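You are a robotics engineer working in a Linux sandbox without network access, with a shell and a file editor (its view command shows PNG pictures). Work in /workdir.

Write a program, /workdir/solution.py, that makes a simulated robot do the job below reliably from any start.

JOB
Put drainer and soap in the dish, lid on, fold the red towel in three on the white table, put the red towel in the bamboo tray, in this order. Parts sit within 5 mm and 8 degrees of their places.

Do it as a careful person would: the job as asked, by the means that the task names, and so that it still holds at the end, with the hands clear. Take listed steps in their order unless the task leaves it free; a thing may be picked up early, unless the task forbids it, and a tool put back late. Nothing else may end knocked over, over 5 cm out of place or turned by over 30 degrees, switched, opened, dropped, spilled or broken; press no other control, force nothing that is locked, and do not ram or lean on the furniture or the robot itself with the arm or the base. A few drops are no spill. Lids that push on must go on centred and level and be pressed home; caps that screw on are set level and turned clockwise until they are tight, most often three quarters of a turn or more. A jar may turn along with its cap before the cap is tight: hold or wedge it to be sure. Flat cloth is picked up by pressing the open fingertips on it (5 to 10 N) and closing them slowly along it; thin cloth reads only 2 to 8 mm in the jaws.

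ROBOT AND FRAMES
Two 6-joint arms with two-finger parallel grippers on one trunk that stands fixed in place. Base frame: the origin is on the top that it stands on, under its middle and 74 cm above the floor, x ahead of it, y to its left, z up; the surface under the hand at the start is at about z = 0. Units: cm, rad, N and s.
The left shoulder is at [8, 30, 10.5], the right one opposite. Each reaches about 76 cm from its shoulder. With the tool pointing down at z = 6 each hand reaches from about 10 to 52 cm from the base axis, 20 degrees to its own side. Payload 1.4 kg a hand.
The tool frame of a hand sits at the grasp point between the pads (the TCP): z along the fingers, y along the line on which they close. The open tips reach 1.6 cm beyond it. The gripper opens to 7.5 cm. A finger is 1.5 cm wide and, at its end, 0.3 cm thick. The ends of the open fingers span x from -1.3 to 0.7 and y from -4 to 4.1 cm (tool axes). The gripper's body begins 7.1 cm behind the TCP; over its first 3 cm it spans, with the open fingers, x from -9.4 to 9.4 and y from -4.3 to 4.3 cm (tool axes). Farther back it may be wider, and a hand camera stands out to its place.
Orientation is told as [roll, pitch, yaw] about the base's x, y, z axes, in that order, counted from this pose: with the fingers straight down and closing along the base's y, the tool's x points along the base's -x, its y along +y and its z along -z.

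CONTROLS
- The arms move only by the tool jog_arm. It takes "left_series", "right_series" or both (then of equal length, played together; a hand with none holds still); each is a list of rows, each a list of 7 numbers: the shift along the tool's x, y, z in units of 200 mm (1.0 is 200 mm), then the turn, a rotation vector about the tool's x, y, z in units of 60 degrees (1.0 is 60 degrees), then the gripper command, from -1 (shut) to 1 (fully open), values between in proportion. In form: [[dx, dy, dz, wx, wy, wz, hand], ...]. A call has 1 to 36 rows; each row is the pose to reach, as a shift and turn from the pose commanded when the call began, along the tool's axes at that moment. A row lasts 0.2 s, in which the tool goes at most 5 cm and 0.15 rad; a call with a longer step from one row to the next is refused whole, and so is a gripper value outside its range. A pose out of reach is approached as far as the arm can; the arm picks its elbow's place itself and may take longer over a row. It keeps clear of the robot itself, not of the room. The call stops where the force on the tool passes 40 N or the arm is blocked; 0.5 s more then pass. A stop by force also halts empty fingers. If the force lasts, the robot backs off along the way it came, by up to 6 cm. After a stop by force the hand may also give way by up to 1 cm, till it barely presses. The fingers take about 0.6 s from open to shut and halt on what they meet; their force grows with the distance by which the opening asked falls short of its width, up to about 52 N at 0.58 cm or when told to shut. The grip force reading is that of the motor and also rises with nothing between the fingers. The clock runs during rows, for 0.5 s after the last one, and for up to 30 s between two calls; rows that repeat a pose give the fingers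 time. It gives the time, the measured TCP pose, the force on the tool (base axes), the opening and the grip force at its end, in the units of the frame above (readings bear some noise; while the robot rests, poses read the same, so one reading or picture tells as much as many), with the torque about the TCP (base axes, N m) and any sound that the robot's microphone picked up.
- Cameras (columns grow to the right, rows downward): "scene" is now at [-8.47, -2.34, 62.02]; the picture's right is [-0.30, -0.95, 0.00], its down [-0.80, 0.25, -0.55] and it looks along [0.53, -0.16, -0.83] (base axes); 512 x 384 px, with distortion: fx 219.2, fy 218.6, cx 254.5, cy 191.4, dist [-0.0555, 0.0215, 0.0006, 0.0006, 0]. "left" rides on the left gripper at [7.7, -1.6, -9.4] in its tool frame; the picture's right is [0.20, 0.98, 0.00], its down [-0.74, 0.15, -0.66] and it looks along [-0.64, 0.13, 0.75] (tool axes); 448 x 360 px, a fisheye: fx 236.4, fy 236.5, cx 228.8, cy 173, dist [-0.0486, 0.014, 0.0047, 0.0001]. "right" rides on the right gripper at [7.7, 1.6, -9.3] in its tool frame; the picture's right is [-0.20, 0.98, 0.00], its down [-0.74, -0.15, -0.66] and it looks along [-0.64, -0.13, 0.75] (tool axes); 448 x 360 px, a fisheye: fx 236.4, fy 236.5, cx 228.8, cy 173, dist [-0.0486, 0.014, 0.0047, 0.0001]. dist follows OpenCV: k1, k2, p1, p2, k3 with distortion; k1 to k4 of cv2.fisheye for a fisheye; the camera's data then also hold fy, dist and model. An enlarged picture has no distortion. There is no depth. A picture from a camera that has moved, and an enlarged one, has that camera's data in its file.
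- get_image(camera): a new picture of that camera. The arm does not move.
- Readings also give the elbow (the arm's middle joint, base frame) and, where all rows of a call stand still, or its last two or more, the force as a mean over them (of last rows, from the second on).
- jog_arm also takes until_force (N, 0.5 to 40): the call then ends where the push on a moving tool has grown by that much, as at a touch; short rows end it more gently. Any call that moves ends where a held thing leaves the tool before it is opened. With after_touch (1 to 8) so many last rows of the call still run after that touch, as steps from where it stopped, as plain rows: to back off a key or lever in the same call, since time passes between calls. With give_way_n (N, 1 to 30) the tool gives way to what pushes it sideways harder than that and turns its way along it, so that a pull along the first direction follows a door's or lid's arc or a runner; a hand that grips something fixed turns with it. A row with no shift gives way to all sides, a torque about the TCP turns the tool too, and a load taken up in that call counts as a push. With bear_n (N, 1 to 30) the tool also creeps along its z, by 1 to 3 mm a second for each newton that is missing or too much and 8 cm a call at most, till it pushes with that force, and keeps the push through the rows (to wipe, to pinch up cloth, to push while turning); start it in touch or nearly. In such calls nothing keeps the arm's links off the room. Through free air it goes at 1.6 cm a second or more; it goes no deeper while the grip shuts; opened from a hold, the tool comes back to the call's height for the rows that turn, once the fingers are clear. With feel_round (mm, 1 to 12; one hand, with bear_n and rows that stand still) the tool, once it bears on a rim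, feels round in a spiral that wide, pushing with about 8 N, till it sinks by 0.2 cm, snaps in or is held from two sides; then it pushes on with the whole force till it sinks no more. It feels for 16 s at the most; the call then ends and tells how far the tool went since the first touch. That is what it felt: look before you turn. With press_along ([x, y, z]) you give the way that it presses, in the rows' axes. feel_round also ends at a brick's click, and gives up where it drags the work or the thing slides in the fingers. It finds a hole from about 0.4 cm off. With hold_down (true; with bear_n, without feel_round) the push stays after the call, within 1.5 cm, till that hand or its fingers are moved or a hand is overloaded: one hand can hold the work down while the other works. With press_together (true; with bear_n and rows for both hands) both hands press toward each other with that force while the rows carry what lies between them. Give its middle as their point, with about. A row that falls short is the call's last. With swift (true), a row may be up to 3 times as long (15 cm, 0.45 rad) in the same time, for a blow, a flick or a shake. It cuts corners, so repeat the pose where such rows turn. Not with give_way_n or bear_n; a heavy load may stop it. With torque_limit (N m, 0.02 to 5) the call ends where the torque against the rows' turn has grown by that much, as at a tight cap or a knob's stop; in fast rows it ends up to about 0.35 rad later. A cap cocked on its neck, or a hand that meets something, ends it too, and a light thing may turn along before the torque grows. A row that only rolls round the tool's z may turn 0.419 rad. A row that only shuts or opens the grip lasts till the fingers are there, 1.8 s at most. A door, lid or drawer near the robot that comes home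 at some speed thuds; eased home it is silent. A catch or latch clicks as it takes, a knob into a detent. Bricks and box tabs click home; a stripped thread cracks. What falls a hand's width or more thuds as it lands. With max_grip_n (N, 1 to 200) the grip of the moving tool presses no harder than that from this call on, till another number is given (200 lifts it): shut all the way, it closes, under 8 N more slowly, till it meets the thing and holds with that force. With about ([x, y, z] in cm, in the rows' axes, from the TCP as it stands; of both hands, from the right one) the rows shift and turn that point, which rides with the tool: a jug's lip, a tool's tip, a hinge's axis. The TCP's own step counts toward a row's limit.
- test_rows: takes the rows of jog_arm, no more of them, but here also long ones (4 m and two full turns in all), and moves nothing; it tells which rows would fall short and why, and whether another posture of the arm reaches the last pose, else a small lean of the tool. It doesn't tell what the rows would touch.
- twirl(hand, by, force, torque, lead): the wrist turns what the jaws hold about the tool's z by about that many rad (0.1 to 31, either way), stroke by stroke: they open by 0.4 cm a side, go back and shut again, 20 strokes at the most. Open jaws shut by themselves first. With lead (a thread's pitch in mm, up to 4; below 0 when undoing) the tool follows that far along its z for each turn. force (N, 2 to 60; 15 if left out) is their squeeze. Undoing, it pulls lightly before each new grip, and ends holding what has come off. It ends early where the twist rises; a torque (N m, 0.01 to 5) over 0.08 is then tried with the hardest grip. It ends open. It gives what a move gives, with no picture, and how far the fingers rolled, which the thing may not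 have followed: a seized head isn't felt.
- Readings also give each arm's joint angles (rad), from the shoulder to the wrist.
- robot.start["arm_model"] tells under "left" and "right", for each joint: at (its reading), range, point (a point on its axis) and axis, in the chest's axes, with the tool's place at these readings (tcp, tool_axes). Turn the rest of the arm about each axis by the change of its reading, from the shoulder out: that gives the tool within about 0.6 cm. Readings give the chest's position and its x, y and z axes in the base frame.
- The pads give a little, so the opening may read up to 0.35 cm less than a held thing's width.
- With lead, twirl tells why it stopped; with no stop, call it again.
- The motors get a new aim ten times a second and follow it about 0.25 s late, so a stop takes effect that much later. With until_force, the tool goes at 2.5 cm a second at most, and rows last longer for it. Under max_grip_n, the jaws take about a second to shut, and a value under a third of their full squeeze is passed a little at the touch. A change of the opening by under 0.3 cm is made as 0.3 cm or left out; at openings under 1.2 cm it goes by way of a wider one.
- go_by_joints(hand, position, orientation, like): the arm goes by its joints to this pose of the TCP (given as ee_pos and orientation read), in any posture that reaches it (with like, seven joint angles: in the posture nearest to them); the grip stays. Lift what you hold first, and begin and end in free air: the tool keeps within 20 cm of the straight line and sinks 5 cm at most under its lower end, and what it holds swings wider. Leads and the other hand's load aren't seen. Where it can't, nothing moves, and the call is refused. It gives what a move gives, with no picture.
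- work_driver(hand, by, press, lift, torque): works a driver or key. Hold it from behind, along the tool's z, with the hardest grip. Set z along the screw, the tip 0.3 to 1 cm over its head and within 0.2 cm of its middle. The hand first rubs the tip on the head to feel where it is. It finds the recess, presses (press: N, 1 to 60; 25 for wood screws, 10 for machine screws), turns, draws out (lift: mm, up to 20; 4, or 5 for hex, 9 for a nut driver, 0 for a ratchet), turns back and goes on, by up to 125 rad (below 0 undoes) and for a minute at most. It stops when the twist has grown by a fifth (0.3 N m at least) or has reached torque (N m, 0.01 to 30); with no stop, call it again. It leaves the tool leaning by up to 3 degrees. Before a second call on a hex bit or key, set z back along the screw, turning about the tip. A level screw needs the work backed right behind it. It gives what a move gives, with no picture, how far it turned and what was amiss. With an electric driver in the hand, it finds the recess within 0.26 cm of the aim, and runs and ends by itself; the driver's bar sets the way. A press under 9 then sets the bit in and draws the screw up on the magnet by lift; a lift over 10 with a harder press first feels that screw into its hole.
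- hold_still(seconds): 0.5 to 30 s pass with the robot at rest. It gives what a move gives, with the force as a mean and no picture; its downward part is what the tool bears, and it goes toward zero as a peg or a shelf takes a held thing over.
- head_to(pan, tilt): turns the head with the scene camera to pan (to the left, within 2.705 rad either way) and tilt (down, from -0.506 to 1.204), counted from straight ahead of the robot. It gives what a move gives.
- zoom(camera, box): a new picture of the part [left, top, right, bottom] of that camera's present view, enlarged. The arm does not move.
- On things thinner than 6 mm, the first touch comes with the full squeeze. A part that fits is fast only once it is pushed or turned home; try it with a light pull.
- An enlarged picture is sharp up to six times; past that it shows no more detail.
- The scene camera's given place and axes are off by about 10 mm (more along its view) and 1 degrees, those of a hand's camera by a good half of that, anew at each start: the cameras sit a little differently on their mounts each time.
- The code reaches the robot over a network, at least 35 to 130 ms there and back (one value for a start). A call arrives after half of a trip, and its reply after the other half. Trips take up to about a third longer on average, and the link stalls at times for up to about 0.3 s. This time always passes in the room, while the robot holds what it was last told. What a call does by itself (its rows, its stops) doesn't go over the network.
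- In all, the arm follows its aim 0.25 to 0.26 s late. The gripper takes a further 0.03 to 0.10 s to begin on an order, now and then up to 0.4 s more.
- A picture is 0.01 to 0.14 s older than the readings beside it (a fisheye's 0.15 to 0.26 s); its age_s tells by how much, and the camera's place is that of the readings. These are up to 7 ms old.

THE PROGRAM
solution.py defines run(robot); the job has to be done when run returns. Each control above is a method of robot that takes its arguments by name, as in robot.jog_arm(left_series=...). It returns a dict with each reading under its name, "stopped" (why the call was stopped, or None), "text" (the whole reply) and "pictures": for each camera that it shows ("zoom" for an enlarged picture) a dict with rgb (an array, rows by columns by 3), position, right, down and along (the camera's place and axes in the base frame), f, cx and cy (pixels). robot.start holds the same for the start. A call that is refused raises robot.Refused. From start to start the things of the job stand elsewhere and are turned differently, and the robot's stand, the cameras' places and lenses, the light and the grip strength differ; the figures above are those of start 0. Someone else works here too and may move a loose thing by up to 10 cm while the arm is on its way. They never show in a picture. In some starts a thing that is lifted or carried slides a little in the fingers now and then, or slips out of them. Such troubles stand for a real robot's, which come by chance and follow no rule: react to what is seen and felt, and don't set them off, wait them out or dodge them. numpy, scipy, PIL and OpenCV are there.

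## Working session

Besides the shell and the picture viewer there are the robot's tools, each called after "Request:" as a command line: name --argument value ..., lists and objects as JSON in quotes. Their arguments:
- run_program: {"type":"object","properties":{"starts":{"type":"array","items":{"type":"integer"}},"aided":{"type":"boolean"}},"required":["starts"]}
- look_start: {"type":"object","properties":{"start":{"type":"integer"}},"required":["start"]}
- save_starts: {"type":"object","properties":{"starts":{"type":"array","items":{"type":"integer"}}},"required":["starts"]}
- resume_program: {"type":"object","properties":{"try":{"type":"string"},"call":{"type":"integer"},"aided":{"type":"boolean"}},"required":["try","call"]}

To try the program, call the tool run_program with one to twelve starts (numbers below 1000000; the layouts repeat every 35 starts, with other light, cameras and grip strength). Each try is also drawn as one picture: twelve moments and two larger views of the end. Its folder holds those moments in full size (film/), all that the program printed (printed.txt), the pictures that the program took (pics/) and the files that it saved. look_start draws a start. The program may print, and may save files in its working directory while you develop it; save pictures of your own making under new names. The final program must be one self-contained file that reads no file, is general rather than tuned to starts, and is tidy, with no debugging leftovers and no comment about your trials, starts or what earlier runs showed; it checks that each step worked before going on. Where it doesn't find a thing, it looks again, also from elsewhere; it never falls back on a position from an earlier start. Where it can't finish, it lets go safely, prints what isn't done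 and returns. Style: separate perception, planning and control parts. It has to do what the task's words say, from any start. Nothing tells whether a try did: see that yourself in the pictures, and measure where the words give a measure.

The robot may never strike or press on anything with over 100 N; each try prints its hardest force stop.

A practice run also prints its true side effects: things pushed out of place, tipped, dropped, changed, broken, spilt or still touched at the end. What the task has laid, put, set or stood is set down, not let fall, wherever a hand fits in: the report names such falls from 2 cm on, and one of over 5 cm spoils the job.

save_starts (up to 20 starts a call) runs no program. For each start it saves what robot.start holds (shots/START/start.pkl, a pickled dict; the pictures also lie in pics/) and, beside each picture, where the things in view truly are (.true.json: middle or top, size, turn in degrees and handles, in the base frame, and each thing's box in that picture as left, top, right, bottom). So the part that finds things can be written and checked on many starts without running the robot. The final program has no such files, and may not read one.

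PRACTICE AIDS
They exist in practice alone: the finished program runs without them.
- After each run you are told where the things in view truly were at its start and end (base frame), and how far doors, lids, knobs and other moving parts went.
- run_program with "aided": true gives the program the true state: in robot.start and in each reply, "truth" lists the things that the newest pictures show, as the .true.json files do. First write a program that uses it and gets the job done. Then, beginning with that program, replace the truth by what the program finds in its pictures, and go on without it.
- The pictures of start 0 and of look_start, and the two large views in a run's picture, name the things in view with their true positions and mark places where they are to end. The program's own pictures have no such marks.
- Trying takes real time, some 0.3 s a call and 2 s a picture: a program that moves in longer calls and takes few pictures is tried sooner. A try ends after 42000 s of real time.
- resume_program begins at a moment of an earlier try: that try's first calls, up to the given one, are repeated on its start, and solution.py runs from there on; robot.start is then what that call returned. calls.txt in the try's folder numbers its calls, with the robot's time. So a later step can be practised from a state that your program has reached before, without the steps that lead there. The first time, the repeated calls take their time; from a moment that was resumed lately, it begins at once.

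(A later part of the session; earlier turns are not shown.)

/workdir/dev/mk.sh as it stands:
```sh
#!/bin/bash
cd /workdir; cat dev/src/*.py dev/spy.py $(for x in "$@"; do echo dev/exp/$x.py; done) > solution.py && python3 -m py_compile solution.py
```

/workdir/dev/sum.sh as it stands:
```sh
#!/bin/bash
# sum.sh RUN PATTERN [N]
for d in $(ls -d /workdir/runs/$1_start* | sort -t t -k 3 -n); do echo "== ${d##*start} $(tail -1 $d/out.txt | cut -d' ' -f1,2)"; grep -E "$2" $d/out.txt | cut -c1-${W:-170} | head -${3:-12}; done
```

```bash
cd /workdir && sed -n 1000,1480p solution.py
```

```text
    for xy in patches(whole, scene.table, shape.material, size, 1.0, confusing(whole, shape, others))[:4]:
        if best[1] > sure:
            break
        view = eyes.enlarge(camera, whole, at_height(square_grid(xy, shape.half[0] + 5, 2), 1.0))
        near_dish = shape in SEAT and DISH in scene.poses and distance(xy, scene.poses[DISH][0]) < 7
        fits = [fit_on_table(view, shape, standing(xy, 0.0, height), scene, 0.25 * size + 2.5, ALL_TURNS)
                for height in ((0.0, SEAT[shape]) if near_dish else (0.0,))]
        best = max(best, *fits, key=lambda fit: fit[1])
    return best[0]


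def find_clutter(view, scene):
    """Places of greenish things other than the dish and its lid."""
    known = [pose[0] for shape, pose in scene.poses.items() if shape.material == "teal"]
    return [xy for xy in patches(view, scene.table, "leaf", 5, 6.0) if all(distance(xy, place) > 11 for place in known)]


def cloth_points(view, table):
    """Points that cover the towel, with a guess at its height: low near its outline, higher within."""
    grid, strength = square_grid((35, 10), 75, 1.0), colour_strength(view.rgb, "red")
    levels = np.array([sample(strength, view.project(at_height(grid, z))) > 0.5 for z in np.arange(0.3, 6, 1.0)])
    red = ndimage.binary_opening(levels[0] & view.sees(at_height(grid, 0)) & (table_margin(table, grid) > -8))
    height = np.minimum(1.2 * ndimage.distance_transform_edt(red), np.cumprod(levels, 0).sum(0))
    return at_height(grid, height)[::2, ::2][red[::2, ::2]]


def fit_by_hand(view, shape, poses, reach, spread=IN_AIR, sure=0.5):
    """The pose of a thing in a hand's picture, as the arm's readings place it.

    It is searched for within `reach` of where it is expected. With no reach, a thing that hardly shows is taken to be
    there.
    """
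    hidden = confusing(view, shape, poses) | ndimage.binary_dilation(colour_mask(view.rgb, "red"), iterations=3)
    pose = search_outline(view, shape, poses[shape], reach, (-0.1, 0.0, 0.1), hidden)[0] if reach else poses[shape]
    pose, agrees, visible = fit_outline(view, shape, pose, spread, hidden, (0.9, 0.5, 0.3, 0.25))
    if visible < 0.16 and not reach:
        return poses[shape]
    if visible < 0.16 or agrees < (sure if reach else 0.3):
        raise Failed(f"the {shape.name} is not where it should be")
    return pose


def find_rim(view, tray, spot, reach=3.0):
    """The shift across the tray's rim by which a hand's picture shows it off; `spot` is on it, in the tray's frame."""
    outward = np.sign(spot[:2]) * np.eye(2)[np.argmin(TRAY.half - np.abs(spot[:2]))]
    edge = placed(at_height(np.where(outward, outward * TRAY.half, spot[:2]), 0.0), tray)
    outward = tray[1] @ at_height(outward, 0.0)
    ahead, across = np.meshgrid(np.arange(-reach, reach, 0.1), np.arange(-3, 3.1, 0.25))
    points = at_height(at_site(np.append(edge[:2], heading(outward)), ahead, across), TRAY.height)
    red, green, blue = np.moveaxis(sample(view.rgb, view.project(points)), -1, 0)
    wood = ahead[0, ((blue < 0.68 * red - 0.04) & (green > 0.25 * red + 0.75 * blue)).mean(0) > 0.5]
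    if len(wood) < 5 or wood[-1] > reach - 0.5:
        raise Failed("the tray is not where it should be")
    return wood[-1] * outward


def seating_error(view, shape, dish):
    """How a hand's picture shows a part to be off its place in x, in y and in its turn; None if it is not down."""
    seat = compose(dish, standing((0, 0), 0.0, SEAT[shape]))
    part = fit_by_hand(view, shape, {DISH: dish, shape: seat}, 0.0, IN_HAND)
    dish = fit_by_hand(view, DISH, {DISH: dish, shape: part}, 0.0, REVISITED)
    offset, rot = compose(inverted(dish), part)
    if (offset[2] - SEAT[shape]) / 0.5 + np.arccos(rot[2, 2]) / 0.09 > (1.2 if shape is LID else 3.0):
        return None
    return np.append((turn_about(2, yaw_of(dish)) @ offset)[:2], wrap(heading(rot[:, 0]), np.pi))


# ======================================================================================================================
# Perception: the towel
# ======================================================================================================================

CLOTH = 0.3
WIDTH, LENGTH = 30.0, 45.3


def cloth_map(view, grid, height):
    """For points of a level plane: 1 where the picture shows the towel, -1 where something bright, else 0."""
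    red = colour_mask(view.rgb, "red")
    brightness = view.rgb.max(-1)
    limit = np.where(ndimage.maximum_filter(view.hidden | np.zeros_like(red), 41), 0.3, 0.15)
    unknown = ndimage.binary_dilation(~red & (brightness < limit * np.percentile(brightness, 90)), iterations=1)
    signs = np.where(red, 1.0, np.where(unknown, 0.0, -1.0)).astype(np.float32)
    points = at_height(grid, height)
    return sample(signs, view.project(points)) * view.sees(points).astype(np.float32)


def find_corner(view, guess, inward, height=CLOTH, reach=3.0):
    """The towel's corner near a guess: its tip, the heading that halves it and how well a wedge fits there (0 to 1)."""
    radius = 3.2

    def best_wedge(centre, reach, step, middles, spreads):
        grid, offsets = square_grid(centre, reach + radius, step), square_grid((0, 0), radius, step)
        signs, out = cloth_map(view, grid, height), np.linalg.norm(offsets, axis=-1)
        fits = []
        for middle, spread in itertools.product(middles, spreads):
            beyond = np.abs(wrap(heading(offsets) - middle)) - spread
            band = (out < radius) & (out * np.sin(np.minimum(np.abs(beyond), np.pi / 2)) < 0.9)
            inside, outside = band & (beyond < 0), band & (beyond > 0)
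            wedge = (inside / inside.sum() - outside / outside.sum()).astype(np.float32) / 2
            _, score, _, (column, row) = cv2.minMaxLoc(cv2.matchTemplate(signs, wedge, cv2.TM_CCORR))
            fits.append((grid[row + len(offsets) // 2, column + len(offsets) // 2], middle, score))
        return max(fits, key=lambda fit: fit[2])

    tip, middle, _ = best_wedge(guess, reach, 0.2, inward + np.radians(np.arange(-36, 37, 9)), np.radians([38, 45]))
    return best_wedge(tip, 0.6, 0.1, middle + np.radians([-6, -3, 0, 3, 6]), np.radians([36, 41, 45, 50]))


@dataclass
class Corner:
    """A point of the towel's outline that juts out. `inward` halves it; `quality` is 1 for a flat, square corner."""
    tip: np.ndarray
    inward: float
    quality: float = 1.0
    index: int = 0


class Towel:
    """The lying towel as one picture shows it: its outline (anticlockwise, in even steps) and its corners."""

    STEP, GRAIN = 0.5, 0.25

    def __init__(self, view, near, height=CLOTH):
        grid = square_grid(near, 40, self.GRAIN)
        red = ndimage.binary_fill_holes(ndimage.binary_closing(cloth_map(view, grid, height) > 0, iterations=2))
        smooth = ndimage.binary_opening(red).astype(np.uint8)
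        contours, _ = cv2.findContours(smooth, cv2.RETR_EXTERNAL, cv2.CHAIN_APPROX_NONE)
        contour = max(contours, key=cv2.contourArea, default=None)
        self.area = 0.0 if contour is None else cv2.contourArea(contour) * self.GRAIN ** 2
        if self.area < 60:
            raise Failed("the towel does not show")
        cells = ndimage.gaussian_filter1d(contour[::-1, 0].astype(float), 1.0, axis=0, mode="wrap")
        length = np.append(0, np.cumsum(np.linalg.norm(np.diff(cells, axis=0), axis=1))) * self.GRAIN
        cells = np.stack([np.interp(np.arange(0, length[-1], self.STEP), length, column) for column in cells.T], 1)
        self.outline = grid[0, 0] + cells * self.GRAIN
        self.middle = grid[red].mean(0)
        inner = ndimage.binary_erosion(red, iterations=3)
        shade = np.log(sample(view.rgb[..., 0].copy(), view.project(at_height(grid, height))) + 0.03)
        slope = ndimage.gaussian_gradient_magnitude(shade, 1.0) / self.GRAIN
        self.inside, self.creases = grid[inner], np.clip(slope[inner] / 0.3, 0, 1)
        self.corners = self.find_corners()

    def creased(self, points, reach):
        """How creased the cloth is within reach of these points, from 0 to 1."""
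        near = distance(self.inside[:, None], np.reshape(points, (-1, 2))).min(1) < reach
        return self.creases[near].mean() if near.any() else 1.0

    def stretch(self, first, last):
        """The part of the outline that leads from one index to another."""
        return self.outline[(first + np.arange((last - first) % len(self.outline) + 1)) % len(self.outline)]

    def find_corners(self, span=8):
        ahead, behind = (unit(np.roll(self.outline, by, 0) - self.outline) for by in (-span, span))
        angle = (heading(behind) - heading(ahead)) % (2 * np.pi)
        corners = []
        for index in np.flatnonzero((angle == ndimage.minimum_filter1d(angle, 2 * span, mode="wrap")) & (angle < 2.5)):
            sides = self.stretch(index + 2, index + span), self.stretch(index - span, index - 2)[::-1]
            first, second = (heading(side[-1] - side[0]) for side in sides)
            spread, tip = (second - first) % (2 * np.pi), self.outline[index]
            flaws = [(spread - np.pi / 2) / 0.7, (angle[index] - spread) / 0.6, self.creased(tip, 4.5) / 0.6]
            corners.append(Corner(tip, heading(ahead[index]) + angle[index] / 2, np.exp(-np.dot(flaws, flaws)), index))
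        return corners

    def corners_clear_of(self, places):
        """The corners that lie well away from the line between two places, or from one."""
        line = np.linspace(places[0], places[-1], 9) if places else []
        return [corner for corner in self.corners if all(distance(corner.tip, point) > 12 for point in line)]

    def likely_edges(self, corners):
        """Pairs of these corners that may be the two ends of a short edge, the likeliest first."""
        rated = []
        for first, second in itertools.permutations(corners, 2):
            edge, apart = self.stretch(first.index, second.index), distance(first.tip, second.tip)
            if 13 < apart < WIDTH + 3 and len(edge) < len(self.outline) / 2:
                score = first.quality + second.quality + max(first.quality, second.quality) + 2 * apart / WIDTH
                score -= 2 * self.creased(edge[::4], 3.0) + max(len(edge) * self.STEP - WIDTH - 3, 0) / 6
                rated.append((score, first, second))
        return [pair for _, *pair in sorted(rated, key=lambda entry: -entry[0])]

    def open_edges(self):
        """The short edges that lie straight and flat with both their corners."""
        edges = []
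        for first, second in self.likely_edges(self.corners):
            along = unit(second.tip - first.tip)
            bow = np.abs((self.stretch(first.index, second.index) - first.tip) @ normal(along)).max()
            skews = wrap(np.array([first.inward, second.inward]) - heading(along) - np.radians([45, 135]))
            square = np.abs(skews).max() < 0.35 and min(first.quality, second.quality) > 0.6
            if square and bow < 3.0 and distance(first.tip, second.tip) > WIDTH - 2.6:
                edges.append((first, second))
        return edges

    def box(self):
        """The least rectangle round the towel: its middle, the heading of its length, its length and its width."""
        middle, size, degrees = cv2.minAreaRect(self.outline.astype(np.float32))
        return np.array(middle), np.radians(degrees) + (size[0] < size[1]) * np.pi / 2, max(size), min(size)

    def is_stack(self, leeway=1.0):
        _, _, length, width = self.box()
        flaws = (length - WIDTH - 1) / 3.5, (width - LENGTH / 3 - 2) / 3.5, (1 - self.area / (length * width)) / 0.17
        return np.abs(flaws).max() < leeway

    def outside(self, tray):
        """The share of the towel that lies outside the tray."""
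        local = placed(at_height(self.inside, 0.0), inverted(tray))[:, :2]
        return np.any(np.abs(local) > TRAY.half, 1).mean()


def seen_twice(near, near_eye, far, far_eye, highest):
    """Where a point is that a near and a far camera place differently on the table, since it stands up from there."""
    near_slope, far_slope = ((place - eye[:2]) / eye[2] for place, eye in ((near, near_eye), (far, far_eye)))
    apart = near_slope - far_slope
    return near - near_slope * np.clip((near - far) @ apart / (apart @ apart + 0.16), 0, highest)


def find_end(view, end, reach=3.0):
    """The middle of the folded towel's end in a hand's picture, and how clearly it shows (0 to 1)."""
    ahead, across = np.meshgrid(np.arange(-reach - 1, reach + 1.01, 0.1), np.arange(-2.5, 2.6, 0.25))
    signs = cloth_map(view, at_site(np.append(end.tip, end.inward + np.pi), ahead, across), 0.5)
    profile = signs.sum(0) / (np.abs(signs).sum(0) + 1)
    fall = np.convolve(profile, np.append(-np.ones(10), np.ones(10)) / 20, "valid")
    return end.tip - (ahead[0, 10 + fall.argmax()] - 0.05) * direction(end.inward), fall.max()


def lower_edge(view, site, reach):
    """The site of the edge that trails on the table under the hanging towel, or None if it does not lie straight."""
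    found = [find_corner(view, at_site(site, 0, side * WIDTH / 2), site[2] - side * np.pi / 4, reach=reach)
             for side in SIDE.values()]
    (left, _, left_score), (right, _, right_score) = found
    straight = min(left_score, right_score) > 0.78 and abs(distance(left, right) - WIDTH + 0.5) < 2.2
    return site_between(left, right) if straight else None


# ======================================================================================================================
# Planning
# ======================================================================================================================

class Obstacles:
    """What stands on the table, as upright blocks: x, y, yaw, half length, half width, corner radius and height."""

    def __init__(self, scene, without=()):
        rows = [(*xy, 0, 6, 6, 6, 12) for xy in scene.clutter]
        rows += [(x, y, 0, 1.3, 1.3, 1.3, z) for x, y, z in scene.cloth]
        for shape, pose in scene.poses.items():
            if shape not in without:
                x, y, z = pose[0]
                rows.append((x, y, yaw_of(pose), *shape.half, 0.2 * shape.half.min(), z + shape.points[:, 2].max()))
                rows.append((x, y, 0, 1, 1, 1, z + shape.height))
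        self.blocks = np.array([*rows, self.wall(scene)], float)

    @staticmethod
    def wall(scene):
        """The block of the wall at the tray's end of the table."""
        middle, along = scene.table[0][:2], scene.table[1][:2, 0]
        along = along * np.sign(along @ (scene.poses[TRAY][0][:2] - middle) if TRAY in scene.poses else along[1])
        return (*(middle + along * (TABLE_HALF[0] + 50)), heading(along), 51, 150, 1, 200)

    def gap(self, centres, radii):
        """The least gap between the blocks and a set of spheres, or each of an array of such sets."""
        x, y, yaw, half_length, half_width, radius, height = self.blocks.T
        dx, dy = centres[..., :1] - x, centres[..., 1:2] - y
        along = np.abs(dx * np.cos(yaw) + dy * np.sin(yaw)) - half_length + radius
        across = np.abs(dy * np.cos(yaw) - dx * np.sin(yaw)) - half_width + radius
        side = np.hypot(np.maximum(along, 0), np.maximum(across, 0)) + np.minimum(np.maximum(along, across), 0) - radius
        top = centres[..., 2:] - height
        apart = np.hypot(np.maximum(side, 0), np.maximum(top, 0)) + np.minimum(np.maximum(side, top), 0)
        return (apart.min(-1) - radii).min(-1)

    def arm_gap(self, hand, joints, opening):
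        """The least gap between an arm and the blocks, the robot itself or, but for the fingers, the table."""
        centres, radii = arm_spheres(hand, joints, opening)
        table = (centres[..., 7:-6, 2] - radii[7:-6]).min(-1)
        return np.minimum(np.minimum(self.gap(centres[..., 7:, :], radii[7:]), table), own_gap((centres, radii)))

    def clearance(self, hand, poses, opening, room=0.08):
        """The arm's least gap for each of an array of tool poses; negative for those that are out of reach."""
        joints = inverse(hand, *poses)
        in_reach, gaps = joint_room(joints) > room, np.full(joints.shape[:-1], -1.0)
        gaps[in_reach] = self.arm_gap(hand, joints[in_reach], opening)
        return gaps


def other_hand(hand):
    return HANDS[1 - HANDS.index(hand)]


RAISED = np.array([PARKED[1:5], [0.0, 1.45, 1.2, np.pi / 2], [0.45, 1.1, 0.95, np.pi / 2]])


def joint_path(hand, start, goal, opening, obstacles, other):
    """The shortest roomy one of a few ways through free air, else the roomiest, as a row of joint angles; or None."""
    def vias(joints):
        above = [reaching(hand, raised(forward(hand, joints), by), 0.6) for by in (5, 12)]
        return [via for via in above if via is not None] + [np.array([joints[0], *high, joints[5]]) for high in RAISED]

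    ways = [[start, *first, *second, goal] for first in [[], *zip(vias(start))] for second in [[], *zip(vias(goal))]]
    best = (-2.0, None)
    for way in sorted(ways, key=lambda way: np.linalg.norm(np.diff(way, axis=0), axis=1).sum()):
        path = np.vstack([start, resample(way, (np.abs(np.diff(way, axis=0)).max(1) / 0.04).astype(int) + 1)])
        spheres = arm_spheres(hand, path, opening)
        tips = spheres[0][:, -2:]
        gaps = np.min([obstacles.arm_gap(hand, path, opening), sphere_gap(spheres, other) - 2, tips[..., 2].min(1)], 0)
        gone = np.append(0, np.cumsum(np.linalg.norm(np.diff(tips[:, 0], axis=0), axis=1)))
        wanted = np.minimum(np.minimum(gaps[0] + 0.15 * gone, gaps[-1] + 0.15 * (gone[-1] - gone)) - 0.4, 2.5)
        best = max(best, ((gaps - wanted).min(), path), key=lambda option: option[0])
        if best[0] >= 0:
            break
    return best[1]


def rows_needed(hand, path):
    """For each point of a path of joint angles, how many rows it takes to get there."""
    tcps, rots = forward(hand, path)
    turns = np.linalg.norm(rotation_vector(np.swapaxes(rots[:-1], 1, 2) @ rots[1:]), axis=1)
    shifts = np.linalg.norm(np.diff(tcps, axis=0), axis=1)
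    return np.append(0, np.cumsum(np.maximum(np.maximum(turns / Arms.ROW_TURN, shifts / Arms.ROW_SHIFT), 1e-6))) * 1.06


def spread_over(hand, path, count):
    """So many points of a path of joint angles, equally far apart in rows."""
    rows = rows_needed(hand, path)
    return np.stack([np.interp(np.linspace(0, rows[-1], count + 1)[1:], rows, column) for column in path.T], 1)


def resample(corners, counts):
    """Points along a polyline, so many to each leg; the first corner is left out."""
    corners = np.array(corners, float)
    return np.concatenate([np.linspace(a, b, n + 1)[1:] for a, b, n in zip(corners, corners[1:], counts)])


# ======================================================================================================================
# Planning: moving the parts
# ======================================================================================================================

@dataclass(frozen=True)
class Handling:
    """How a part is handled.

    It is held at `hold_height` with the tips `depth` farther on; its foot is carried at `carry_height`, or at
    `over_dish`, and lined up at `last_check`. It is left alone if it sits within `tolerance` of its place. `widths`
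    tells its width for each turn of the hand, in degrees.
    """
    hold_height: float
    depth: float
    carry_height: float
    over_dish: float
    last_check: float
    tolerance: float
    widths: dict


HANDLING = {DRAINER: Handling(0.95, 0.35, 3.0, 3.2, 2.2, 0.42, {0: 5.2, 180: 5.2}),
            SOAP: Handling(1.2, 0.48, 3.2, 3.4, 2.7, 0.37, {0: 4.0, 180: 4.0, 90: 6.2, 270: 6.2}),
            LID: Handling(5.8, 1.0, 3.0, 5.4, 2.0, 0.42, dict.fromkeys(range(0, 360, 15), 2.0))}
HOVER = 3.2
ABOVE_RIM = DISH.height + 0.3


@dataclass
class Transfer:
    """One hand's way of taking a part to a goal. `grip` is the tool's pose in the part's frame."""
    shape: Shape
    hand: str
    grip: tuple
    width: float
    goal: tuple
    into_dish: bool
    scene: Scene

    @property
    def opening(self):
        return min(self.width + 2.6, OPEN)


class Grips:
    """All the ways of holding a part, as tool poses in the part's frame."""

    def __init__(self, shape):
        handling = HANDLING[shape]
        yaws, tilts = every(handling.widths, np.arange(-0.825, 0.83, 0.075)).T
        self.widths = np.array([handling.widths[yaw] for yaw in yaws])
        self.rots = tool_axes(np.radians(yaws), tilts)
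        self.tcps = tcp_for(handling.hold_height * UP + handling.depth * self.rots[..., 2], self.rots)
        self.cost = 2 * np.abs(tilts) + 1.5 * (self.widths > 6)

    def costs(self, hand, pose, lift, obstacles):
        """How awkward each grip is with the part at this pose and up to `lift` above; infinite if it can't be."""
        tcps, rots = placed(self.tcps, pose), pose[1] @ self.rots
        allowed = obstacles.clearance(hand, (tcps + lift * UP, rots), 0.0, room=0.04) > 0.5
        for width in np.unique(self.widths):
            pick = allowed & (self.widths == width)
            allowed[pick] = obstacles.clearance(hand, (tcps[pick], rots[pick]), min(width + 2.6, OPEN)) > 0.1
        joints = inverse(hand, tcps, rots)
        cost = 3 * hinge(0.25 - joint_room(joints)) + 0.08 * joints[:, 5] ** 2
        for farther in (1.0, 2.2):
            cost += 0.4 * falls_short(hand, (tcps, rots), farther, lift)
        return np.where(allowed, cost, np.inf)


def footprint(shape, pose, margin=0.3):
    """Spheres along the lower edge of a thing, for one pose or an array of them."""
    ring = at_height(square_grid((0, 0), 1, 0.5).reshape(-1, 2) * (shape.half - 0.5), 0.5)
    return pose[0][..., None, :] + ring @ np.swapaxes(pose[1], -1, -2), np.full(len(ring), 0.5 + margin)


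def carry_path(shape, hand, grip, start, goal, scene, most_lean=0.0):
    """Tool poses that take a held part, level and low, from one pose to another, or None."""
    obstacles = Obstacles(scene, without=(shape,))
    vias = np.vstack([(start[0] + goal[0])[:2] / 2, square_grid((30, 0), 60, 4.0).reshape(-1, 2)])
    lengths = distance(vias, start[0]) + distance(vias, goal[0])
    vias = vias[np.argsort(lengths)][np.sort(lengths) < lengths[0] + 30]
    turn = wrap(yaw_of(goal) - yaw_of(start))
    for extra, via in itertools.product((0.0, 5.0), vias):
        height = HANDLING[shape].carry_height + extra
        counts = [int(distance(via, end[0]) / 2.5) + 2 for end in (start, goal)]
        places = resample([at_height(point, height) for point in (start[0], via, goal[0])], counts)
        places = np.vstack([at_height(start[0], height), places, goal[0]])
        for end in (start[0], goal[0]):
            places[:-1, 2] = np.maximum(places[:-1, 2], end[2] - 0.3 * np.maximum(distance(places[:-1], end) - 11, 0))
        if table_margin(scene.table, places).min() < 2:
            continue
        along = np.linspace(0, 1, len(places))
        for by, power, lean in itertools.product((turn, turn - 2 * np.pi * np.sign(turn)), (1.0, 2.5, 0.4),
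                                                 np.arange(0, most_lean + 1e-6, 0.06)):
            rots = turn_about(2, yaw_of(start) + by * along ** power)
            poses = leaning(hand, (places + rots @ grip[0] + lean * shape.half[0] * UP, rots @ grip[1]), lean)
            joints = inverse(hand, *poses)
            if joint_room(joints).min() > 0.03 and np.abs(np.diff(joints, axis=0)).max() < 1.2:
                feet = footprint(shape, (places, rots))
                gaps = obstacles.gap(*feet), body_gap(feet[0]) + 1.5, obstacles.arm_gap(hand, joints, 0) - 0.5
                if min(gap.min() for gap in gaps) > 0:
                    return list(zip(*poses))
    return None


def spare_places(shape, scene, near):
    """Free places on the table for a part, the nearest first."""
    places = square_grid((30, 0), 60, 4.0).reshape(-1, 2)
    radius = np.linalg.norm(shape.half) + 1.5
    gaps = Obstacles(scene, without=(shape,)).gap(at_height(places, 0.0)[:, None], np.array([radius]))
    places = places[(gaps > 0) & (table_margin(scene.table, places) > radius) & (body_gap(places) > radius)]
    return places[np.argsort(distance(places, scene.poses[shape][0]) + 0.6 * distance(places, near))]


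def plan_transfer(shape, scene, into_dish):
    """The way to move a part, if need be with the hand brushing the towel; or None."""
    scenes = (replace(scene, cloth=scene.cloth * [1, 1, share] - (1 - share) * UP) for share in (1.0, 0.6, 0.2))
    return next(filter(None, (transfer_among(shape, flatter, into_dish) for flatter in scenes)), None)


def beside_dish(shape, scene):
    """What is in the way of a hand that holds this part within the dish's rim."""
    return Obstacles(scene, without=[shape] + [other for other in (DISH, DRAINER, SOAP) if scene.in_dish(other)])


def transfer_among(shape, scene, into_dish):
    """The way to put a part in the dish or, if that is not wanted or can't be done in one go, on a spare place."""
    grips, start, seat = Grips(shape), scene.poses[shape], scene.seat(shape)
    at_seat, elsewhere = beside_dish(shape, scene), Obstacles(scene, without=(shape,))
    at_start = at_seat if scene.in_dish(shape) else elsewhere
    seats = [(seat[0], turn_about(2, turn) @ seat[1]) for turn in (0, np.pi)]
    picks = {hand: grips.costs(hand, start, HOVER, at_start) + grips.cost for hand in HANDS}
    lift = HANDLING[shape].over_dish - SEAT[shape]
    puts = {(hand, k): grips.costs(hand, seats[k], lift, at_seat) for hand in HANDS for k in (0, 1)}
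    lifted = (at_height(start[0], HANDLING[shape].over_dish if distance(start[0], seat[0]) < 12 else 0.0), start[1])

    def best_of(options, into_dish):
        ranked = sorted(((cost[index], index, hand, goal) for hand, goal, cost in options
                         for index in np.argsort(cost)[:3] if np.isfinite(cost[index])), key=lambda option: option[0])
        for _, index, hand, goal in ranked[:5]:
            grip = grips.tcps[index], grips.rots[index]
            height = HANDLING[shape].over_dish if into_dish else HANDLING[shape].carry_height
            if carry_path(shape, hand, grip, lifted, (at_height(goal[0], height), goal[1]), scene):
                return Transfer(shape, hand, grip, grips.widths[index], goal, into_dish, scene)
        return None

    turns = [abs(wrap(yaw_of(goal) - yaw_of(start))) for goal in seats]
    transfer = into_dish and best_of([(hand, seats[k], picks[hand] + cost + 0.15 * turns[k])
                                      for (hand, k), cost in puts.items()], True)
    if transfer:
        return transfer
    finishes = {hand: np.minimum(puts[hand, 0], puts[hand, 1]) + grips.cost for hand in HANDS}
    if not into_dish:
```

```bash
cd /workdir && dev/mk.sh light && echo built
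```

```text
built
```

Request:
run_program --starts '[537,538,539,540,541,542,543,544,545,546,547,548]'

```text
start 537: the program ran to its end; ended at 323 s after 244 calls; force stops 0; side effects: none; picture: runs/035_start537/film.png
truly, at the start (base frame, cm): teal soap dish middle [31.3, -19.4, 0.7], turned 164.0 degrees; slatted soap drainer middle [41.5, -44.3, 0.7], turned -56.0 degrees; purple soap bar middle [49.3, -25.2, 1.0], turned 137.0 degrees; teal china lid middle [27.2, -34.6, 3.2], turned 0.0 degrees; red towel middle [31.6, 5.6, 2.0], its own corners [[43.5, 12.9, 0.3], [28.8, 12.0, 0.4], [11.4, 3.5, 0.8], [36.9, -6.1, 0.3]], 30% lying open; white table top [25.0, 4.0, 0.0], turned 78.0 degrees; bamboo tray inside top [41.5, 42.9, 0.6], turned 66.0 degrees; bamboo tray middle [41.5, 42.9, 1.4], turned 66.0 degrees
truly, at the end (base frame, cm): teal soap dish middle [31.3, -19.4, 0.7], turned 164.0 degrees; teal china lid middle [31.3, -19.3, 3.7], turned -15.0 degrees; red towel middle [43.4, 43.0, 1.6], its own corners [[60.3, 43.9, 0.9], [33.6, 56.8, 0.9], [28.2, 44.8, 0.9], [53.4, 31.2, 0.9]], 34% lying open; white table top [25.0, 4.0, 0.0], turned 78.0 degrees; bamboo tray inside top [42.4, 43.1, 0.6], turned 64.0 degrees
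The job is done.

start 538: the program ran to its end; ended at 316 s after 233 calls; force stops 0; side effects: none; picture: runs/035_start538/film.png
truly, at the start (base frame, cm): teal soap dish middle [40.8, -10.2, 0.7], turned 46.0 degrees; slatted soap drainer middle [23.8, -20.0, 0.7], turned -139.0 degrees; purple soap bar middle [31.1, -2.5, 1.0], turned 8.0 degrees; teal china lid middle [24.4, 5.7, 3.2], turned -136.0 degrees; red towel middle [41.0, 24.7, 2.0], its own corners [[53.4, 22.7, 1.7], [41.3, 29.7, 0.3], [22.2, 31.5, 0.3], [39.2, 12.3, 0.5]], 31% lying open; white table top [33.5, 28.7, 0.0], turned 54.0 degrees; bamboo tray inside top [53.1, 50.0, 0.6], turned 34.0 degrees; bamboo tray middle [53.1, 50.0, 1.4], turned 34.0 degrees
truly, at the end (base frame, cm): teal soap dish middle [40.8, -10.2, 0.7], turned 46.0 degrees; teal china lid middle [40.8, -10.2, 3.7], turned -133.0 degrees; red towel middle [52.5, 48.9, 1.6], its own corners [[66.6, 40.0, 2.5], [52.1, 65.6, 0.9], [38.5, 56.4, 0.9], [56.4, 33.8, 0.9]], 36% lying open; white table top [33.5, 28.7, 0.0], turned 54.0 degrees; bamboo tray inside top [53.0, 49.2, 0.6], turned 32.0 degrees
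The job is done.

start 539: the program ran to its end; ended at 293 s after 220 calls; force stops 0; side effects: none; picture: runs/035_start539/film.png
truly, at the start (base frame, cm): teal soap dish middle [30.6, -2.9, 0.7], turned -41.0 degrees; slatted soap drainer middle [23.9, -24.2, 0.7], turned -176.0 degrees; purple soap bar middle [37.5, -14.3, 1.0], turned 139.0 degrees; teal china lid middle [10.6, 6.8, 3.2], turned -64.0 degrees; red towel middle [49.3, 19.3, 2.0], its own corners [[61.2, 23.9, 0.3], [48.6, 26.5, 0.3], [40.8, 25.8, 2.6], [51.7, 6.0, 0.3]], 27% lying open; white table top [41.8, 23.9, 0.0], turned 36.0 degrees; bamboo tray inside top [66.5, 40.6, 0.6], turned 29.0 degrees; bamboo tray middle [66.5, 40.6, 1.4], turned 29.0 degrees
truly, at the end (base frame, cm): teal soap dish middle [30.6, -2.9, 0.7], turned -41.0 degrees; teal china lid middle [30.5, -3.0, 3.7], turned -41.0 degrees; red towel middle [69.1, 39.3, 1.8], its own corners [[80.5, 30.6, 3.1], [66.0, 55.5, 3.7], [63.5, 37.3, 0.9], [68.3, 25.4, 0.9]], 35% lying open; white table top [41.8, 23.9, 0.0], turned 36.0 degrees; bamboo tray inside top [68.6, 40.4, 0.6], turned 28.0 degrees
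The job is done.

start 540: the program ran to its end; ended at 333 s after 243 calls; force stops 0; side effects: none; picture: runs/035_start540/film.png
truly, at the start (base frame, cm): teal soap dish middle [33.1, -3.9, 0.7], turned 49.0 degrees; slatted soap drainer middle [33.8, -18.1, 0.7], turned -114.0 degrees; purple soap bar middle [19.1, 7.4, 1.0], turned 137.0 degrees; teal china lid middle [17.1, -12.9, 3.2], turned -118.0 degrees; red towel middle [41.1, 22.0, 2.0], its own corners [[55.2, 18.4, 0.8], [43.4, 28.8, 0.3], [26.9, 34.8, 4.1], [38.3, 9.1, 0.3]], 29% lying open; white table top [36.2, 25.1, 0.0], turned 46.0 degrees; bamboo tray middle [62.5, 46.9, 1.4], turned 65.0 degrees
truly, at the end (base frame, cm): teal soap dish middle [36.8, -8.6, 0.7], turned 6.0 degrees; teal china lid middle [36.7, -8.8, 3.7], turned -174.0 degrees; red towel middle [62.8, 47.2, 1.8], its own corners [[80.2, 45.0, 0.9], [55.4, 59.7, 0.9], [47.4, 45.2, 0.9], [61.8, 41.7, 0.9]], 34% lying open; white table top [36.2, 25.1, 0.0], turned 46.0 degrees; bamboo tray inside top [62.1, 46.1, 0.6], turned 61.0 degrees
Not done: the soap dish: the lid has moved since it was put on.

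start 541: the program ran to its end; ended at 311 s after 233 calls; force stops 0; side effects: none; picture: runs/035_start541/film.png
truly, at the start (base frame, cm): teal soap dish middle [52.3, -30.6, 0.7], turned -28.0 degrees; slatted soap drainer middle [53.8, -47.9, 0.7], turned 170.0 degrees; purple soap bar middle [37.4, -28.9, 1.0], turned 54.0 degrees; teal china lid middle [19.3, -42.3, 3.2], turned -130.0 degrees; red towel middle [39.3, -2.5, 1.9], its own corners [[53.2, 2.3, 0.6], [37.6, 4.6, 0.4], [19.8, -0.4, 2.4], [43.8, -15.2, 0.3]], 30% lying open; white table top [30.2, -5.4, 0.0], turned 92.0 degrees; bamboo tray inside top [39.8, 25.7, 0.6], turned 77.0 degrees; bamboo tray middle [39.8, 25.7, 1.4], turned 77.0 degrees; succulent middle [4.3, -67.3, 5.3], turned 92.0 degrees
truly, at the end (base frame, cm): teal soap dish middle [52.3, -30.6, 0.7], turned -28.0 degrees; teal china lid middle [52.4, -30.6, 3.7], turned -28.0 degrees; red towel middle [40.5, 26.0, 1.5], its own corners [[56.7, 30.5, 1.4], [27.8, 36.7, 0.9], [24.9, 20.4, 0.9], [52.9, 15.8, 0.9]], 35% lying open; white table top [30.2, -5.4, 0.0], turned 92.0 degrees; bamboo tray inside top [40.2, 26.1, 0.6], turned 79.0 degrees; bamboo tray middle [40.2, 26.1, 1.4], turned 79.0 degrees
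The job is done.

start 542: the program ran to its end; ended at 314 s after 252 calls; force stops 0; side effects: none; picture: runs/035_start542/film.png
truly, at the start (base frame, cm): teal soap dish middle [44.0, -26.3, 0.7], turned 109.0 degrees; slatted soap drainer middle [39.0, -44.6, 0.7], turned -94.0 degrees; purple soap bar middle [55.0, -30.2, 1.0], turned -86.0 degrees; teal china lid middle [18.9, -24.1, 3.2], turned 73.0 degrees; red towel middle [35.1, 3.8, 1.9], its own corners [[47.3, 11.3, 0.3], [31.4, 10.0, 0.3], [24.4, 6.3, 3.0], [42.2, -7.6, 0.3]], 27% lying open; white table top [31.4, 3.9, 0.0], turned 76.0 degrees; bamboo tray middle [48.7, 39.8, 1.4], turned 66.0 degrees
truly, at the end (base frame, cm): teal soap dish middle [43.4, -26.5, 0.7], turned 110.0 degrees; teal china lid middle [43.5, -26.3, 3.7], turned 110.0 degrees; red towel middle [47.2, 39.1, 1.4], its own corners [[64.4, 40.2, 0.9], [37.8, 53.2, 0.9], [30.6, 38.0, 0.9], [56.7, 26.0, 1.1]], 37% lying open; white table top [31.4, 3.9, 0.0], turned 76.0 degrees; bamboo tray inside top [48.2, 39.5, 0.6], turned 66.0 degrees
The job is done.

start 543: the program ran to its end; ended at 283 s after 224 calls; force stops 0; side effects: none; picture: runs/035_start543/film.png
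truly, at the start (base frame, cm): teal soap dish middle [18.1, 5.5, 0.7], turned -46.0 degrees; slatted soap drainer middle [27.9, -25.8, 0.7], turned -3.0 degrees; purple soap bar middle [34.7, -7.1, 1.0], turned 20.0 degrees; teal china lid middle [15.6, -14.8, 3.2], turned 23.0 degrees; red towel middle [42.0, 17.7, 1.9], its own corners [[54.4, 25.1, 0.5], [39.0, 24.3, 0.3], [31.1, 19.7, 2.8], [49.9, 6.6, 0.3]], 29% lying open; white table top [29.5, 22.6, 0.0], turned 56.0 degrees; bamboo tray inside top [54.7, 51.1, 0.6], turned 65.0 degrees; bamboo tray middle [54.7, 51.1, 1.4], turned 65.0 degrees
truly, at the end (base frame, cm): teal soap dish middle [17.6, 5.1, 0.7], turned -46.0 degrees; teal china lid middle [17.6, 5.3, 3.7], turned -46.0 degrees; red towel middle [55.2, 49.0, 1.5], its own corners [[72.1, 48.0, 1.6], [46.8, 63.3, 0.9], [38.7, 48.6, 0.9], [64.5, 35.9, 0.9]], 35% lying open; white table top [29.5, 22.6, 0.0], turned 56.0 degrees; bamboo tray inside top [54.6, 50.4, 0.6], turned 63.0 degrees
The job is done.

start 544: the program ran to its end; ended at 276 s after 209 calls; force stops 0; side effects: none; picture: runs/035_start544/film.png
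truly, at the start (base frame, cm): teal soap dish middle [51.2, -31.8, 0.7], turned -11.0 degrees; slatted soap drainer middle [56.8, -16.9, 0.7], turned -13.0 degrees; purple soap bar middle [47.9, -8.7, 1.0], turned 28.0 degrees; teal china lid middle [23.1, -9.0, 3.2], turned 31.0 degrees; red towel middle [32.6, 6.8, 2.0], its own corners [[42.2, 16.8, 0.3], [27.6, 11.5, 0.3], [21.4, 7.6, 3.1], [41.1, -3.2, 0.3]], 27% lying open; white table top [29.0, 11.7, 0.0], turned 92.0 degrees; bamboo tray inside top [29.4, 52.0, 0.6], turned 85.0 degrees; bamboo tray middle [29.4, 52.0, 1.4], turned 85.0 degrees; succulent middle [3.3, -50.3, 5.3], turned 92.0 degrees
truly, at the end (base frame, cm): teal soap dish middle [51.3, -31.2, 0.7], turned -11.0 degrees; teal china lid middle [51.5, -31.2, 3.7], turned -11.0 degrees; red towel middle [27.1, 52.0, 1.5], its own corners [[42.8, 57.9, 2.5], [13.8, 61.7, 0.9], [13.8, 44.6, 0.9], [42.5, 46.3, 1.4]], 36% lying open; white table top [29.0, 11.7, 0.0], turned 92.0 degrees; bamboo tray inside top [28.3, 52.4, 0.6], turned 84.0 degrees
The job is done.

start 545: the program ran to its end; ended at 267 s after 203 calls; force stops 0; side effects: none; picture: runs/035_start545/film.png
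truly, at the start (base frame, cm): teal soap dish middle [32.2, -30.3, 0.7], turned 65.0 degrees; slatted soap drainer middle [31.1, -15.0, 0.7], turned 143.0 degrees; purple soap bar middle [48.9, -24.0, 1.0], turned -141.0 degrees; teal china lid middle [14.5, -16.6, 3.2], turned 128.0 degrees; red towel middle [40.0, 8.0, 2.0], its own corners [[49.0, 19.9, 1.8], [35.3, 14.0, 0.3], [21.0, 0.7, 0.3], [49.7, -1.9, 0.5]], 33% lying open; white table top [25.4, 9.1, 0.0], turned 78.0 degrees; bamboo tray inside top [45.1, 45.5, 0.6], turned 69.0 degrees; bamboo tray middle [45.1, 45.5, 1.4], turned 69.0 degrees
truly, at the end (base frame, cm): teal soap dish middle [32.6, -30.5, 0.7], turned 66.0 degrees; teal china lid middle [32.8, -30.6, 3.7], turned 65.0 degrees; red towel middle [44.1, 45.8, 1.7], its own corners [[61.0, 49.6, 1.0], [33.2, 57.8, 0.9], [27.9, 43.2, 0.9], [56.5, 38.4, 0.9]], 34% lying open; white table top [25.4, 9.1, 0.0], turned 78.0 degrees; bamboo tray inside top [45.2, 46.0, 0.6], turned 71.0 degrees
The job is done.

start 546: the program ran to its end; ended at 307 s after 243 calls; force stops 0; side effects: none; picture: runs/035_start546/film.png
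truly, at the start (base frame, cm): teal soap dish middle [19.3, -46.3, 0.7], turned 12.0 degrees; slatted soap drainer middle [49.5, -34.2, 0.7], turned 48.0 degrees; purple soap bar middle [45.0, -21.5, 1.0], turned 3.0 degrees; teal china lid middle [25.6, -28.6, 3.2], turned 146.0 degrees; red towel middle [37.4, -4.5, 2.0], its own corners [[43.8, 8.5, 0.8], [31.1, -1.1, 0.3], [27.8, -8.1, 3.0], [49.1, -10.4, 0.3]], 27% lying open; white table top [26.8, -3.4, 0.0], turned 90.0 degrees; bamboo tray inside top [39.8, 30.3, 0.6], turned 105.0 degrees; bamboo tray middle [39.8, 30.3, 1.4], turned 105.0 degrees
truly, at the end (base frame, cm): teal soap dish middle [19.4, -46.3, 0.7], turned 11.0 degrees; teal china lid middle [19.5, -46.4, 3.7], turned -168.0 degrees; red towel middle [40.3, 31.0, 1.5], its own corners [[28.0, 19.2, 0.9], [56.5, 27.1, 0.9], [52.3, 41.1, 0.9], [24.0, 34.7, 0.9]], 36% lying open; white table top [26.8, -3.4, 0.0], turned 90.0 degrees; bamboo tray inside top [39.7, 30.2, 0.6], turned 105.0 degrees; bamboo tray middle [39.7, 30.2, 1.4], turned 105.0 degrees
The job is done.

start 547: the program ran to its end; ended at 281 s after 202 calls; force stops 0; side effects: none; picture: runs/035_start547/film.png
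truly, at the start (base frame, cm): teal soap dish middle [40.7, -32.2, 0.7], turned 68.0 degrees; slatted soap drainer middle [54.8, -23.7, 0.7], turned -55.0 degrees; purple soap bar middle [40.3, -18.0, 1.0], turned 157.0 degrees; teal china lid middle [19.0, -24.3, 3.2], turned 99.0 degrees; red towel middle [36.9, 2.7, 1.9], its own corners [[49.1, 10.4, 0.3], [33.4, 8.9, 0.4], [17.2, -0.2, 3.1], [43.8, -9.5, 0.3]], 32% lying open; white table top [31.4, 6.0, 0.0], turned 81.0 degrees; bamboo tray inside top [47.0, 38.8, 0.6], turned 67.0 degrees; bamboo tray middle [47.0, 38.8, 1.4], turned 67.0 degrees
truly, at the end (base frame, cm): teal soap dish middle [40.7, -32.0, 0.7], turned 69.0 degrees; teal china lid middle [40.8, -31.8, 3.7], turned 68.0 degrees; red towel middle [48.6, 38.8, 1.6], its own corners [[65.4, 38.7, 0.9], [39.3, 52.5, 0.9], [32.9, 37.2, 1.3], [57.0, 25.6, 0.9]], 35% lying open; white table top [31.4, 6.0, 0.0], turned 81.0 degrees; bamboo tray inside top [48.2, 39.1, 0.6], turned 68.0 degrees
The job is done.

start 548: the program ran to its end; ended at 277 s after 204 calls; force stops 0; side effects: none; picture: runs/035_start548/film.png
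truly, at the start (base frame, cm): teal soap dish middle [36.0, -46.4, 0.7], turned -13.0 degrees; slatted soap drainer middle [46.2, -26.5, 0.7], turned 51.0 degrees; purple soap bar middle [25.2, -23.8, 1.0], turned 13.0 degrees; teal china lid middle [18.4, -41.6, 3.2], turned 88.0 degrees; red towel middle [29.5, -4.9, 2.0], its own corners [[42.0, 2.5, 0.9], [26.1, 1.1, 0.3], [10.3, -6.3, 2.5], [37.0, -16.3, 0.3]], 29% lying open; white table top [23.5, -1.0, 0.0], turned 84.0 degrees; bamboo tray inside top [39.5, 37.2, 0.6], turned 102.0 degrees; bamboo tray middle [39.5, 37.2, 1.4], turned 102.0 degrees
truly, at the end (base frame, cm): teal soap dish middle [36.1, -46.4, 0.7], turned -13.0 degrees; teal china lid middle [36.3, -46.3, 3.7], turned 168.0 degrees; red towel middle [38.4, 38.2, 1.6], its own corners [[27.5, 26.8, 2.3], [53.7, 37.9, 2.6], [50.5, 48.0, 0.9], [22.9, 42.2, 0.9]], 34% lying open; white table top [23.5, -1.0, 0.0], turned 84.0 degrees; bamboo tray inside top [38.5, 37.2, 0.6], turned 105.0 degrees; bamboo tray middle [38.5, 37.2, 1.4], turned 105.0 degrees
The job is done.
```

```bash
cd /workdir/dev && python3 t52.py 035; W=200 ./sum.sh 035 'failed|FAILED|CRASH|LAG| ! |nudge '; cat t52.py; cat spy.py | head -120
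```

```text
== 537 244 321s/1093
46 40s/98 ! jog_arm stopped in row 2 (right hand): the held thing left the tool; the commanded pose is now the measured one 
47 40s/99 failed the soap has slipped
== 538 233 314s/1031
== 539 220 292s/954
== 540 243 331s/1188
54 51s/137 ! jog_arm stopped in row 1 (right hand): the held thing left the tool; the commanded pose is now the measured one 
54 51s/137 failed carrying the soap was cut short
138 160s/486 ! jog_arm  [right hand out of reach, approached as far as the arm can: row 10 (row 10: joint 6 at its end (1 is at the shoulder); short by 1.0 cm and 0.105 rad)]
139 161s/489 ! jog_arm  [right hand out of reach, approached as far as the arm can: row 1 (row 1: joint 6 at its end (1 is at the shoulder); short by 2.5 cm and 0.14 rad)]
148 181s/528 LAG right [3.18,2.92,1.72]
== 541 233 309s/1052
== 542 252 312s/1046
== 543 224 282s/991
47 37s/92 failed the soap is not where it should be
== 544 209 274s/965
== 545 203 266s/916
== 546 243 306s/1063
16 12s/35 failed the drainer is not where it should be
== 547 202 278s/948
== 548 204 275s/985
104 96s/248 ! jog_arm  [left hand out of reach, approached as far as the arm can: row 8 (row 8: the arm would meet the robot's body; short by 0.6 cm and 0.017 rad)]
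105 97s/252 ! jog_arm  [left hand out of reach, approached as far as the arm can: row 1 (row 1: the arm would meet the robot's body; short by 3.0 cm and 0.052 rad)]
107 104s/289 ! jog_arm  [left hand out of reach, approached as far as the arm can: row 1 (row 1: the arm would meet the robot's body; short by 0.4 cm and 0.0 rad)]
112 123s/400 ! jog_arm  [right hand out of reach, approached as far as the arm can: row 1 (row 1: the arm can't take that pose from this posture; short by 0.0 cm and 0.07 rad)]
127 154s/473 LAG right [0.69,1.85,2.03]
137 180s/625 LAG left [-0.06,-0.34,3.0]
exec(open('/workdir/dev/lib.py').read())
ims=[]
for d in sorted(glob.glob(f'/workdir/runs/{sys.argv[1]}_start*')):
    fs=sorted(glob.glob(d+'/*_towel.jpg'))
    for f in (fs[-3],fs[-1]): ims.append(label(cv2.imread(f),d.split('start')[-1]))
show(ims,6,300)
import os, pickle, time
class Spy:
    """dev only: logs every call."""
    def __init__(s, robot):
        s._r = robot; s.start = robot.start; s.Refused = robot.Refused; s.log = []; s.last = robot.start; s.t0 = time.time(); s.t = robot.start['time']
        s.out = open('out.txt', 'w'); s.truths = {t['name']: t for t in robot.start.get('truth', [])}
        global SPY; SPY = s
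    def __getattr__(s, name):
        f = getattr(s._r, name)
        def g(**kw):
            r = f(**kw); s.last = r; s.t = r.get('time', s.t)
            for t in r.get('truth', []): s.truths[t['name']] = t
            s.log.append((len(s.log) + 1, name, kw, {**r, 'pictures': {c: {**p, 'rgb': cv2.imencode('.jpg', p['rgb'], [cv2.IMWRITE_JPEG_QUALITY, 93, cv2.IMWRITE_JPEG_SAMPLING_FACTOR, cv2.IMWRITE_JPEG_SAMPLING_FACTOR_444])[1]} for c, p in r.get('pictures', {}).items()}}))
            odd = [l for l in r['text'].split('\n') if 'out of reach' in l]
            if r.get('stopped') or odd: note('!', name, (r.get('stopped') or '')[:110], odd or '')
            return r
        return g
    def save(s): pickle.dump((s.start, s.log), open('log.pkl', 'wb'))
    def truth(s, key): return next((t for n, t in s.truths.items() if key in n), None)
SPY = None
def _fmt(a):
    if isinstance(a, np.ndarray): return str(np.round(a, 2).tolist()).replace(' ', '')
    if isinstance(a, (float, np.floating)): return '%.2f' % a
    if isinstance(a, dict): return '{' + ','.join(f'{k}:{_fmt(v)}' for k, v in a.items()) + '}'
    if isinstance(a, (list, tuple)): return '[' + ','.join(_fmt(v) for v in a) + ']'
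    return str(a)
def note(*a):
    if SPY is None: print(*map(_fmt, a)); return
    print(len(SPY.log), '%.0fs/%.0f' % (SPY.t, time.time() - SPY.t0), *map(_fmt, a), file=SPY.out, flush=True)
def start_number(): return int(os.getcwd().split('start')[-1].split('_')[0])
def guarded(f):
    def run(robot):
        import traceback
        robot = Spy(robot)
        try: f(robot)
        except Exception as e: note('CRASH' if not isinstance(e, Failed) else 'FAILED', traceback.format_exc()[-700:])
        finally: robot.save()
    return run
def keep_fit(view, shape, pose, hidden):
    im = np.ascontiguousarray((np.clip(view.rgb, 0, 1) * 255).astype(np.uint8)[..., ::-1]); hid = view.hidden | hidden
    im[hid] = im[hid] * 0.7 + np.array([60, 0, 0]); im = cv2.resize(im, None, fx=1.5, fy=1.5, interpolation=cv2.INTER_CUBIC)
    for p in view.project(placed(outline(view, shape, pose), pose)) * 1.5 + 0.25:
        if np.all(np.abs(p) < 3000): cv2.circle(im, tuple((p * 16).astype(int).tolist()), 16, (0, 0, 255), -1, cv2.LINE_AA, 4)
    cv2.imwrite(f'{len(SPY.log):03d}_{shape.name}.jpg', im, [cv2.IMWRITE_JPEG_QUALITY, 80])
def true_thing(shape):
    key = {'soap': 'soap bar'}.get(shape.name, shape.name)
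    return next((t for n, t in SPY.truths.items() if key in n and 'inside' not in n and 'goal' not in n), None)
def truth_error(shape):
    t, d = true_thing(shape), true_thing(DISH)
    if t is None or d is None: return None
    e = (np.array(t['centre']) - d['centre']) @ turn_about(2, np.radians(d['yaw']))
    return [*e[:2], t['centre'][2] - shape.height / 2, wrap(t['yaw'] - d['yaw'], 180), t['tilt']]
def _u8(view): return np.ascontiguousarray((np.clip(view.rgb, 0, 1) * 255).astype(np.uint8)[..., ::-1])
def _save(tag, im): cv2.imwrite(f'{len(SPY.log):03d}_{tag}.jpg', im, [cv2.IMWRITE_JPEG_QUALITY, 85])
def towel_truth(tag):
    t = SPY.truth('towel')
    if t: note('T', tag, np.round(t['own_corners'], 1), t['lies_open'], t['top_z'])
def keep_towel(view, towel):
    im = _u8(view)
    for c in towel.corners:
        p = view.project(at_height(c.tip - 1.5 * direction(c.inward), 0.3)).astype(int); cv2.putText(im, '%d' % (c.quality * 100), (int(p[0]) - 8, int(p[1]) + 4), 0, 0.5, (255, 0, 0), 1)
    for e in towel.likely_edges(towel.corners)[:1]: cv2.polylines(im, [view.project(at_height([c.tip for c in e], 0.3)).astype(np.int32)], False, (0, 255, 255), 1, cv2.LINE_AA)
    _save('towel', im); note('towel', towel.box(), towel.area, len(towel.open_edges()), towel.is_stack()); towel_truth('look')
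def keep_hands(eyes, hands, tag):
    for h in hands: _save(f'{tag}_{h}', _u8(eyes.look(h)))
def keep_scene(eyes, site, tag):
    if not hasattr(keep_scene, 'whole'): keep_scene.whole = eyes.look('scene')
    P = [at_height(at_site(site, a, b), 0) for a in (-15, 15) for b in (-18, 18)] + [eyes.arms.pose(h)[0] for h in HANDS if eyes.arms.opening[h] < 1]
    _save(tag, _u8(eyes.enlarge('scene', keep_scene.whole, np.array(P)))); towel_truth(tag)
```

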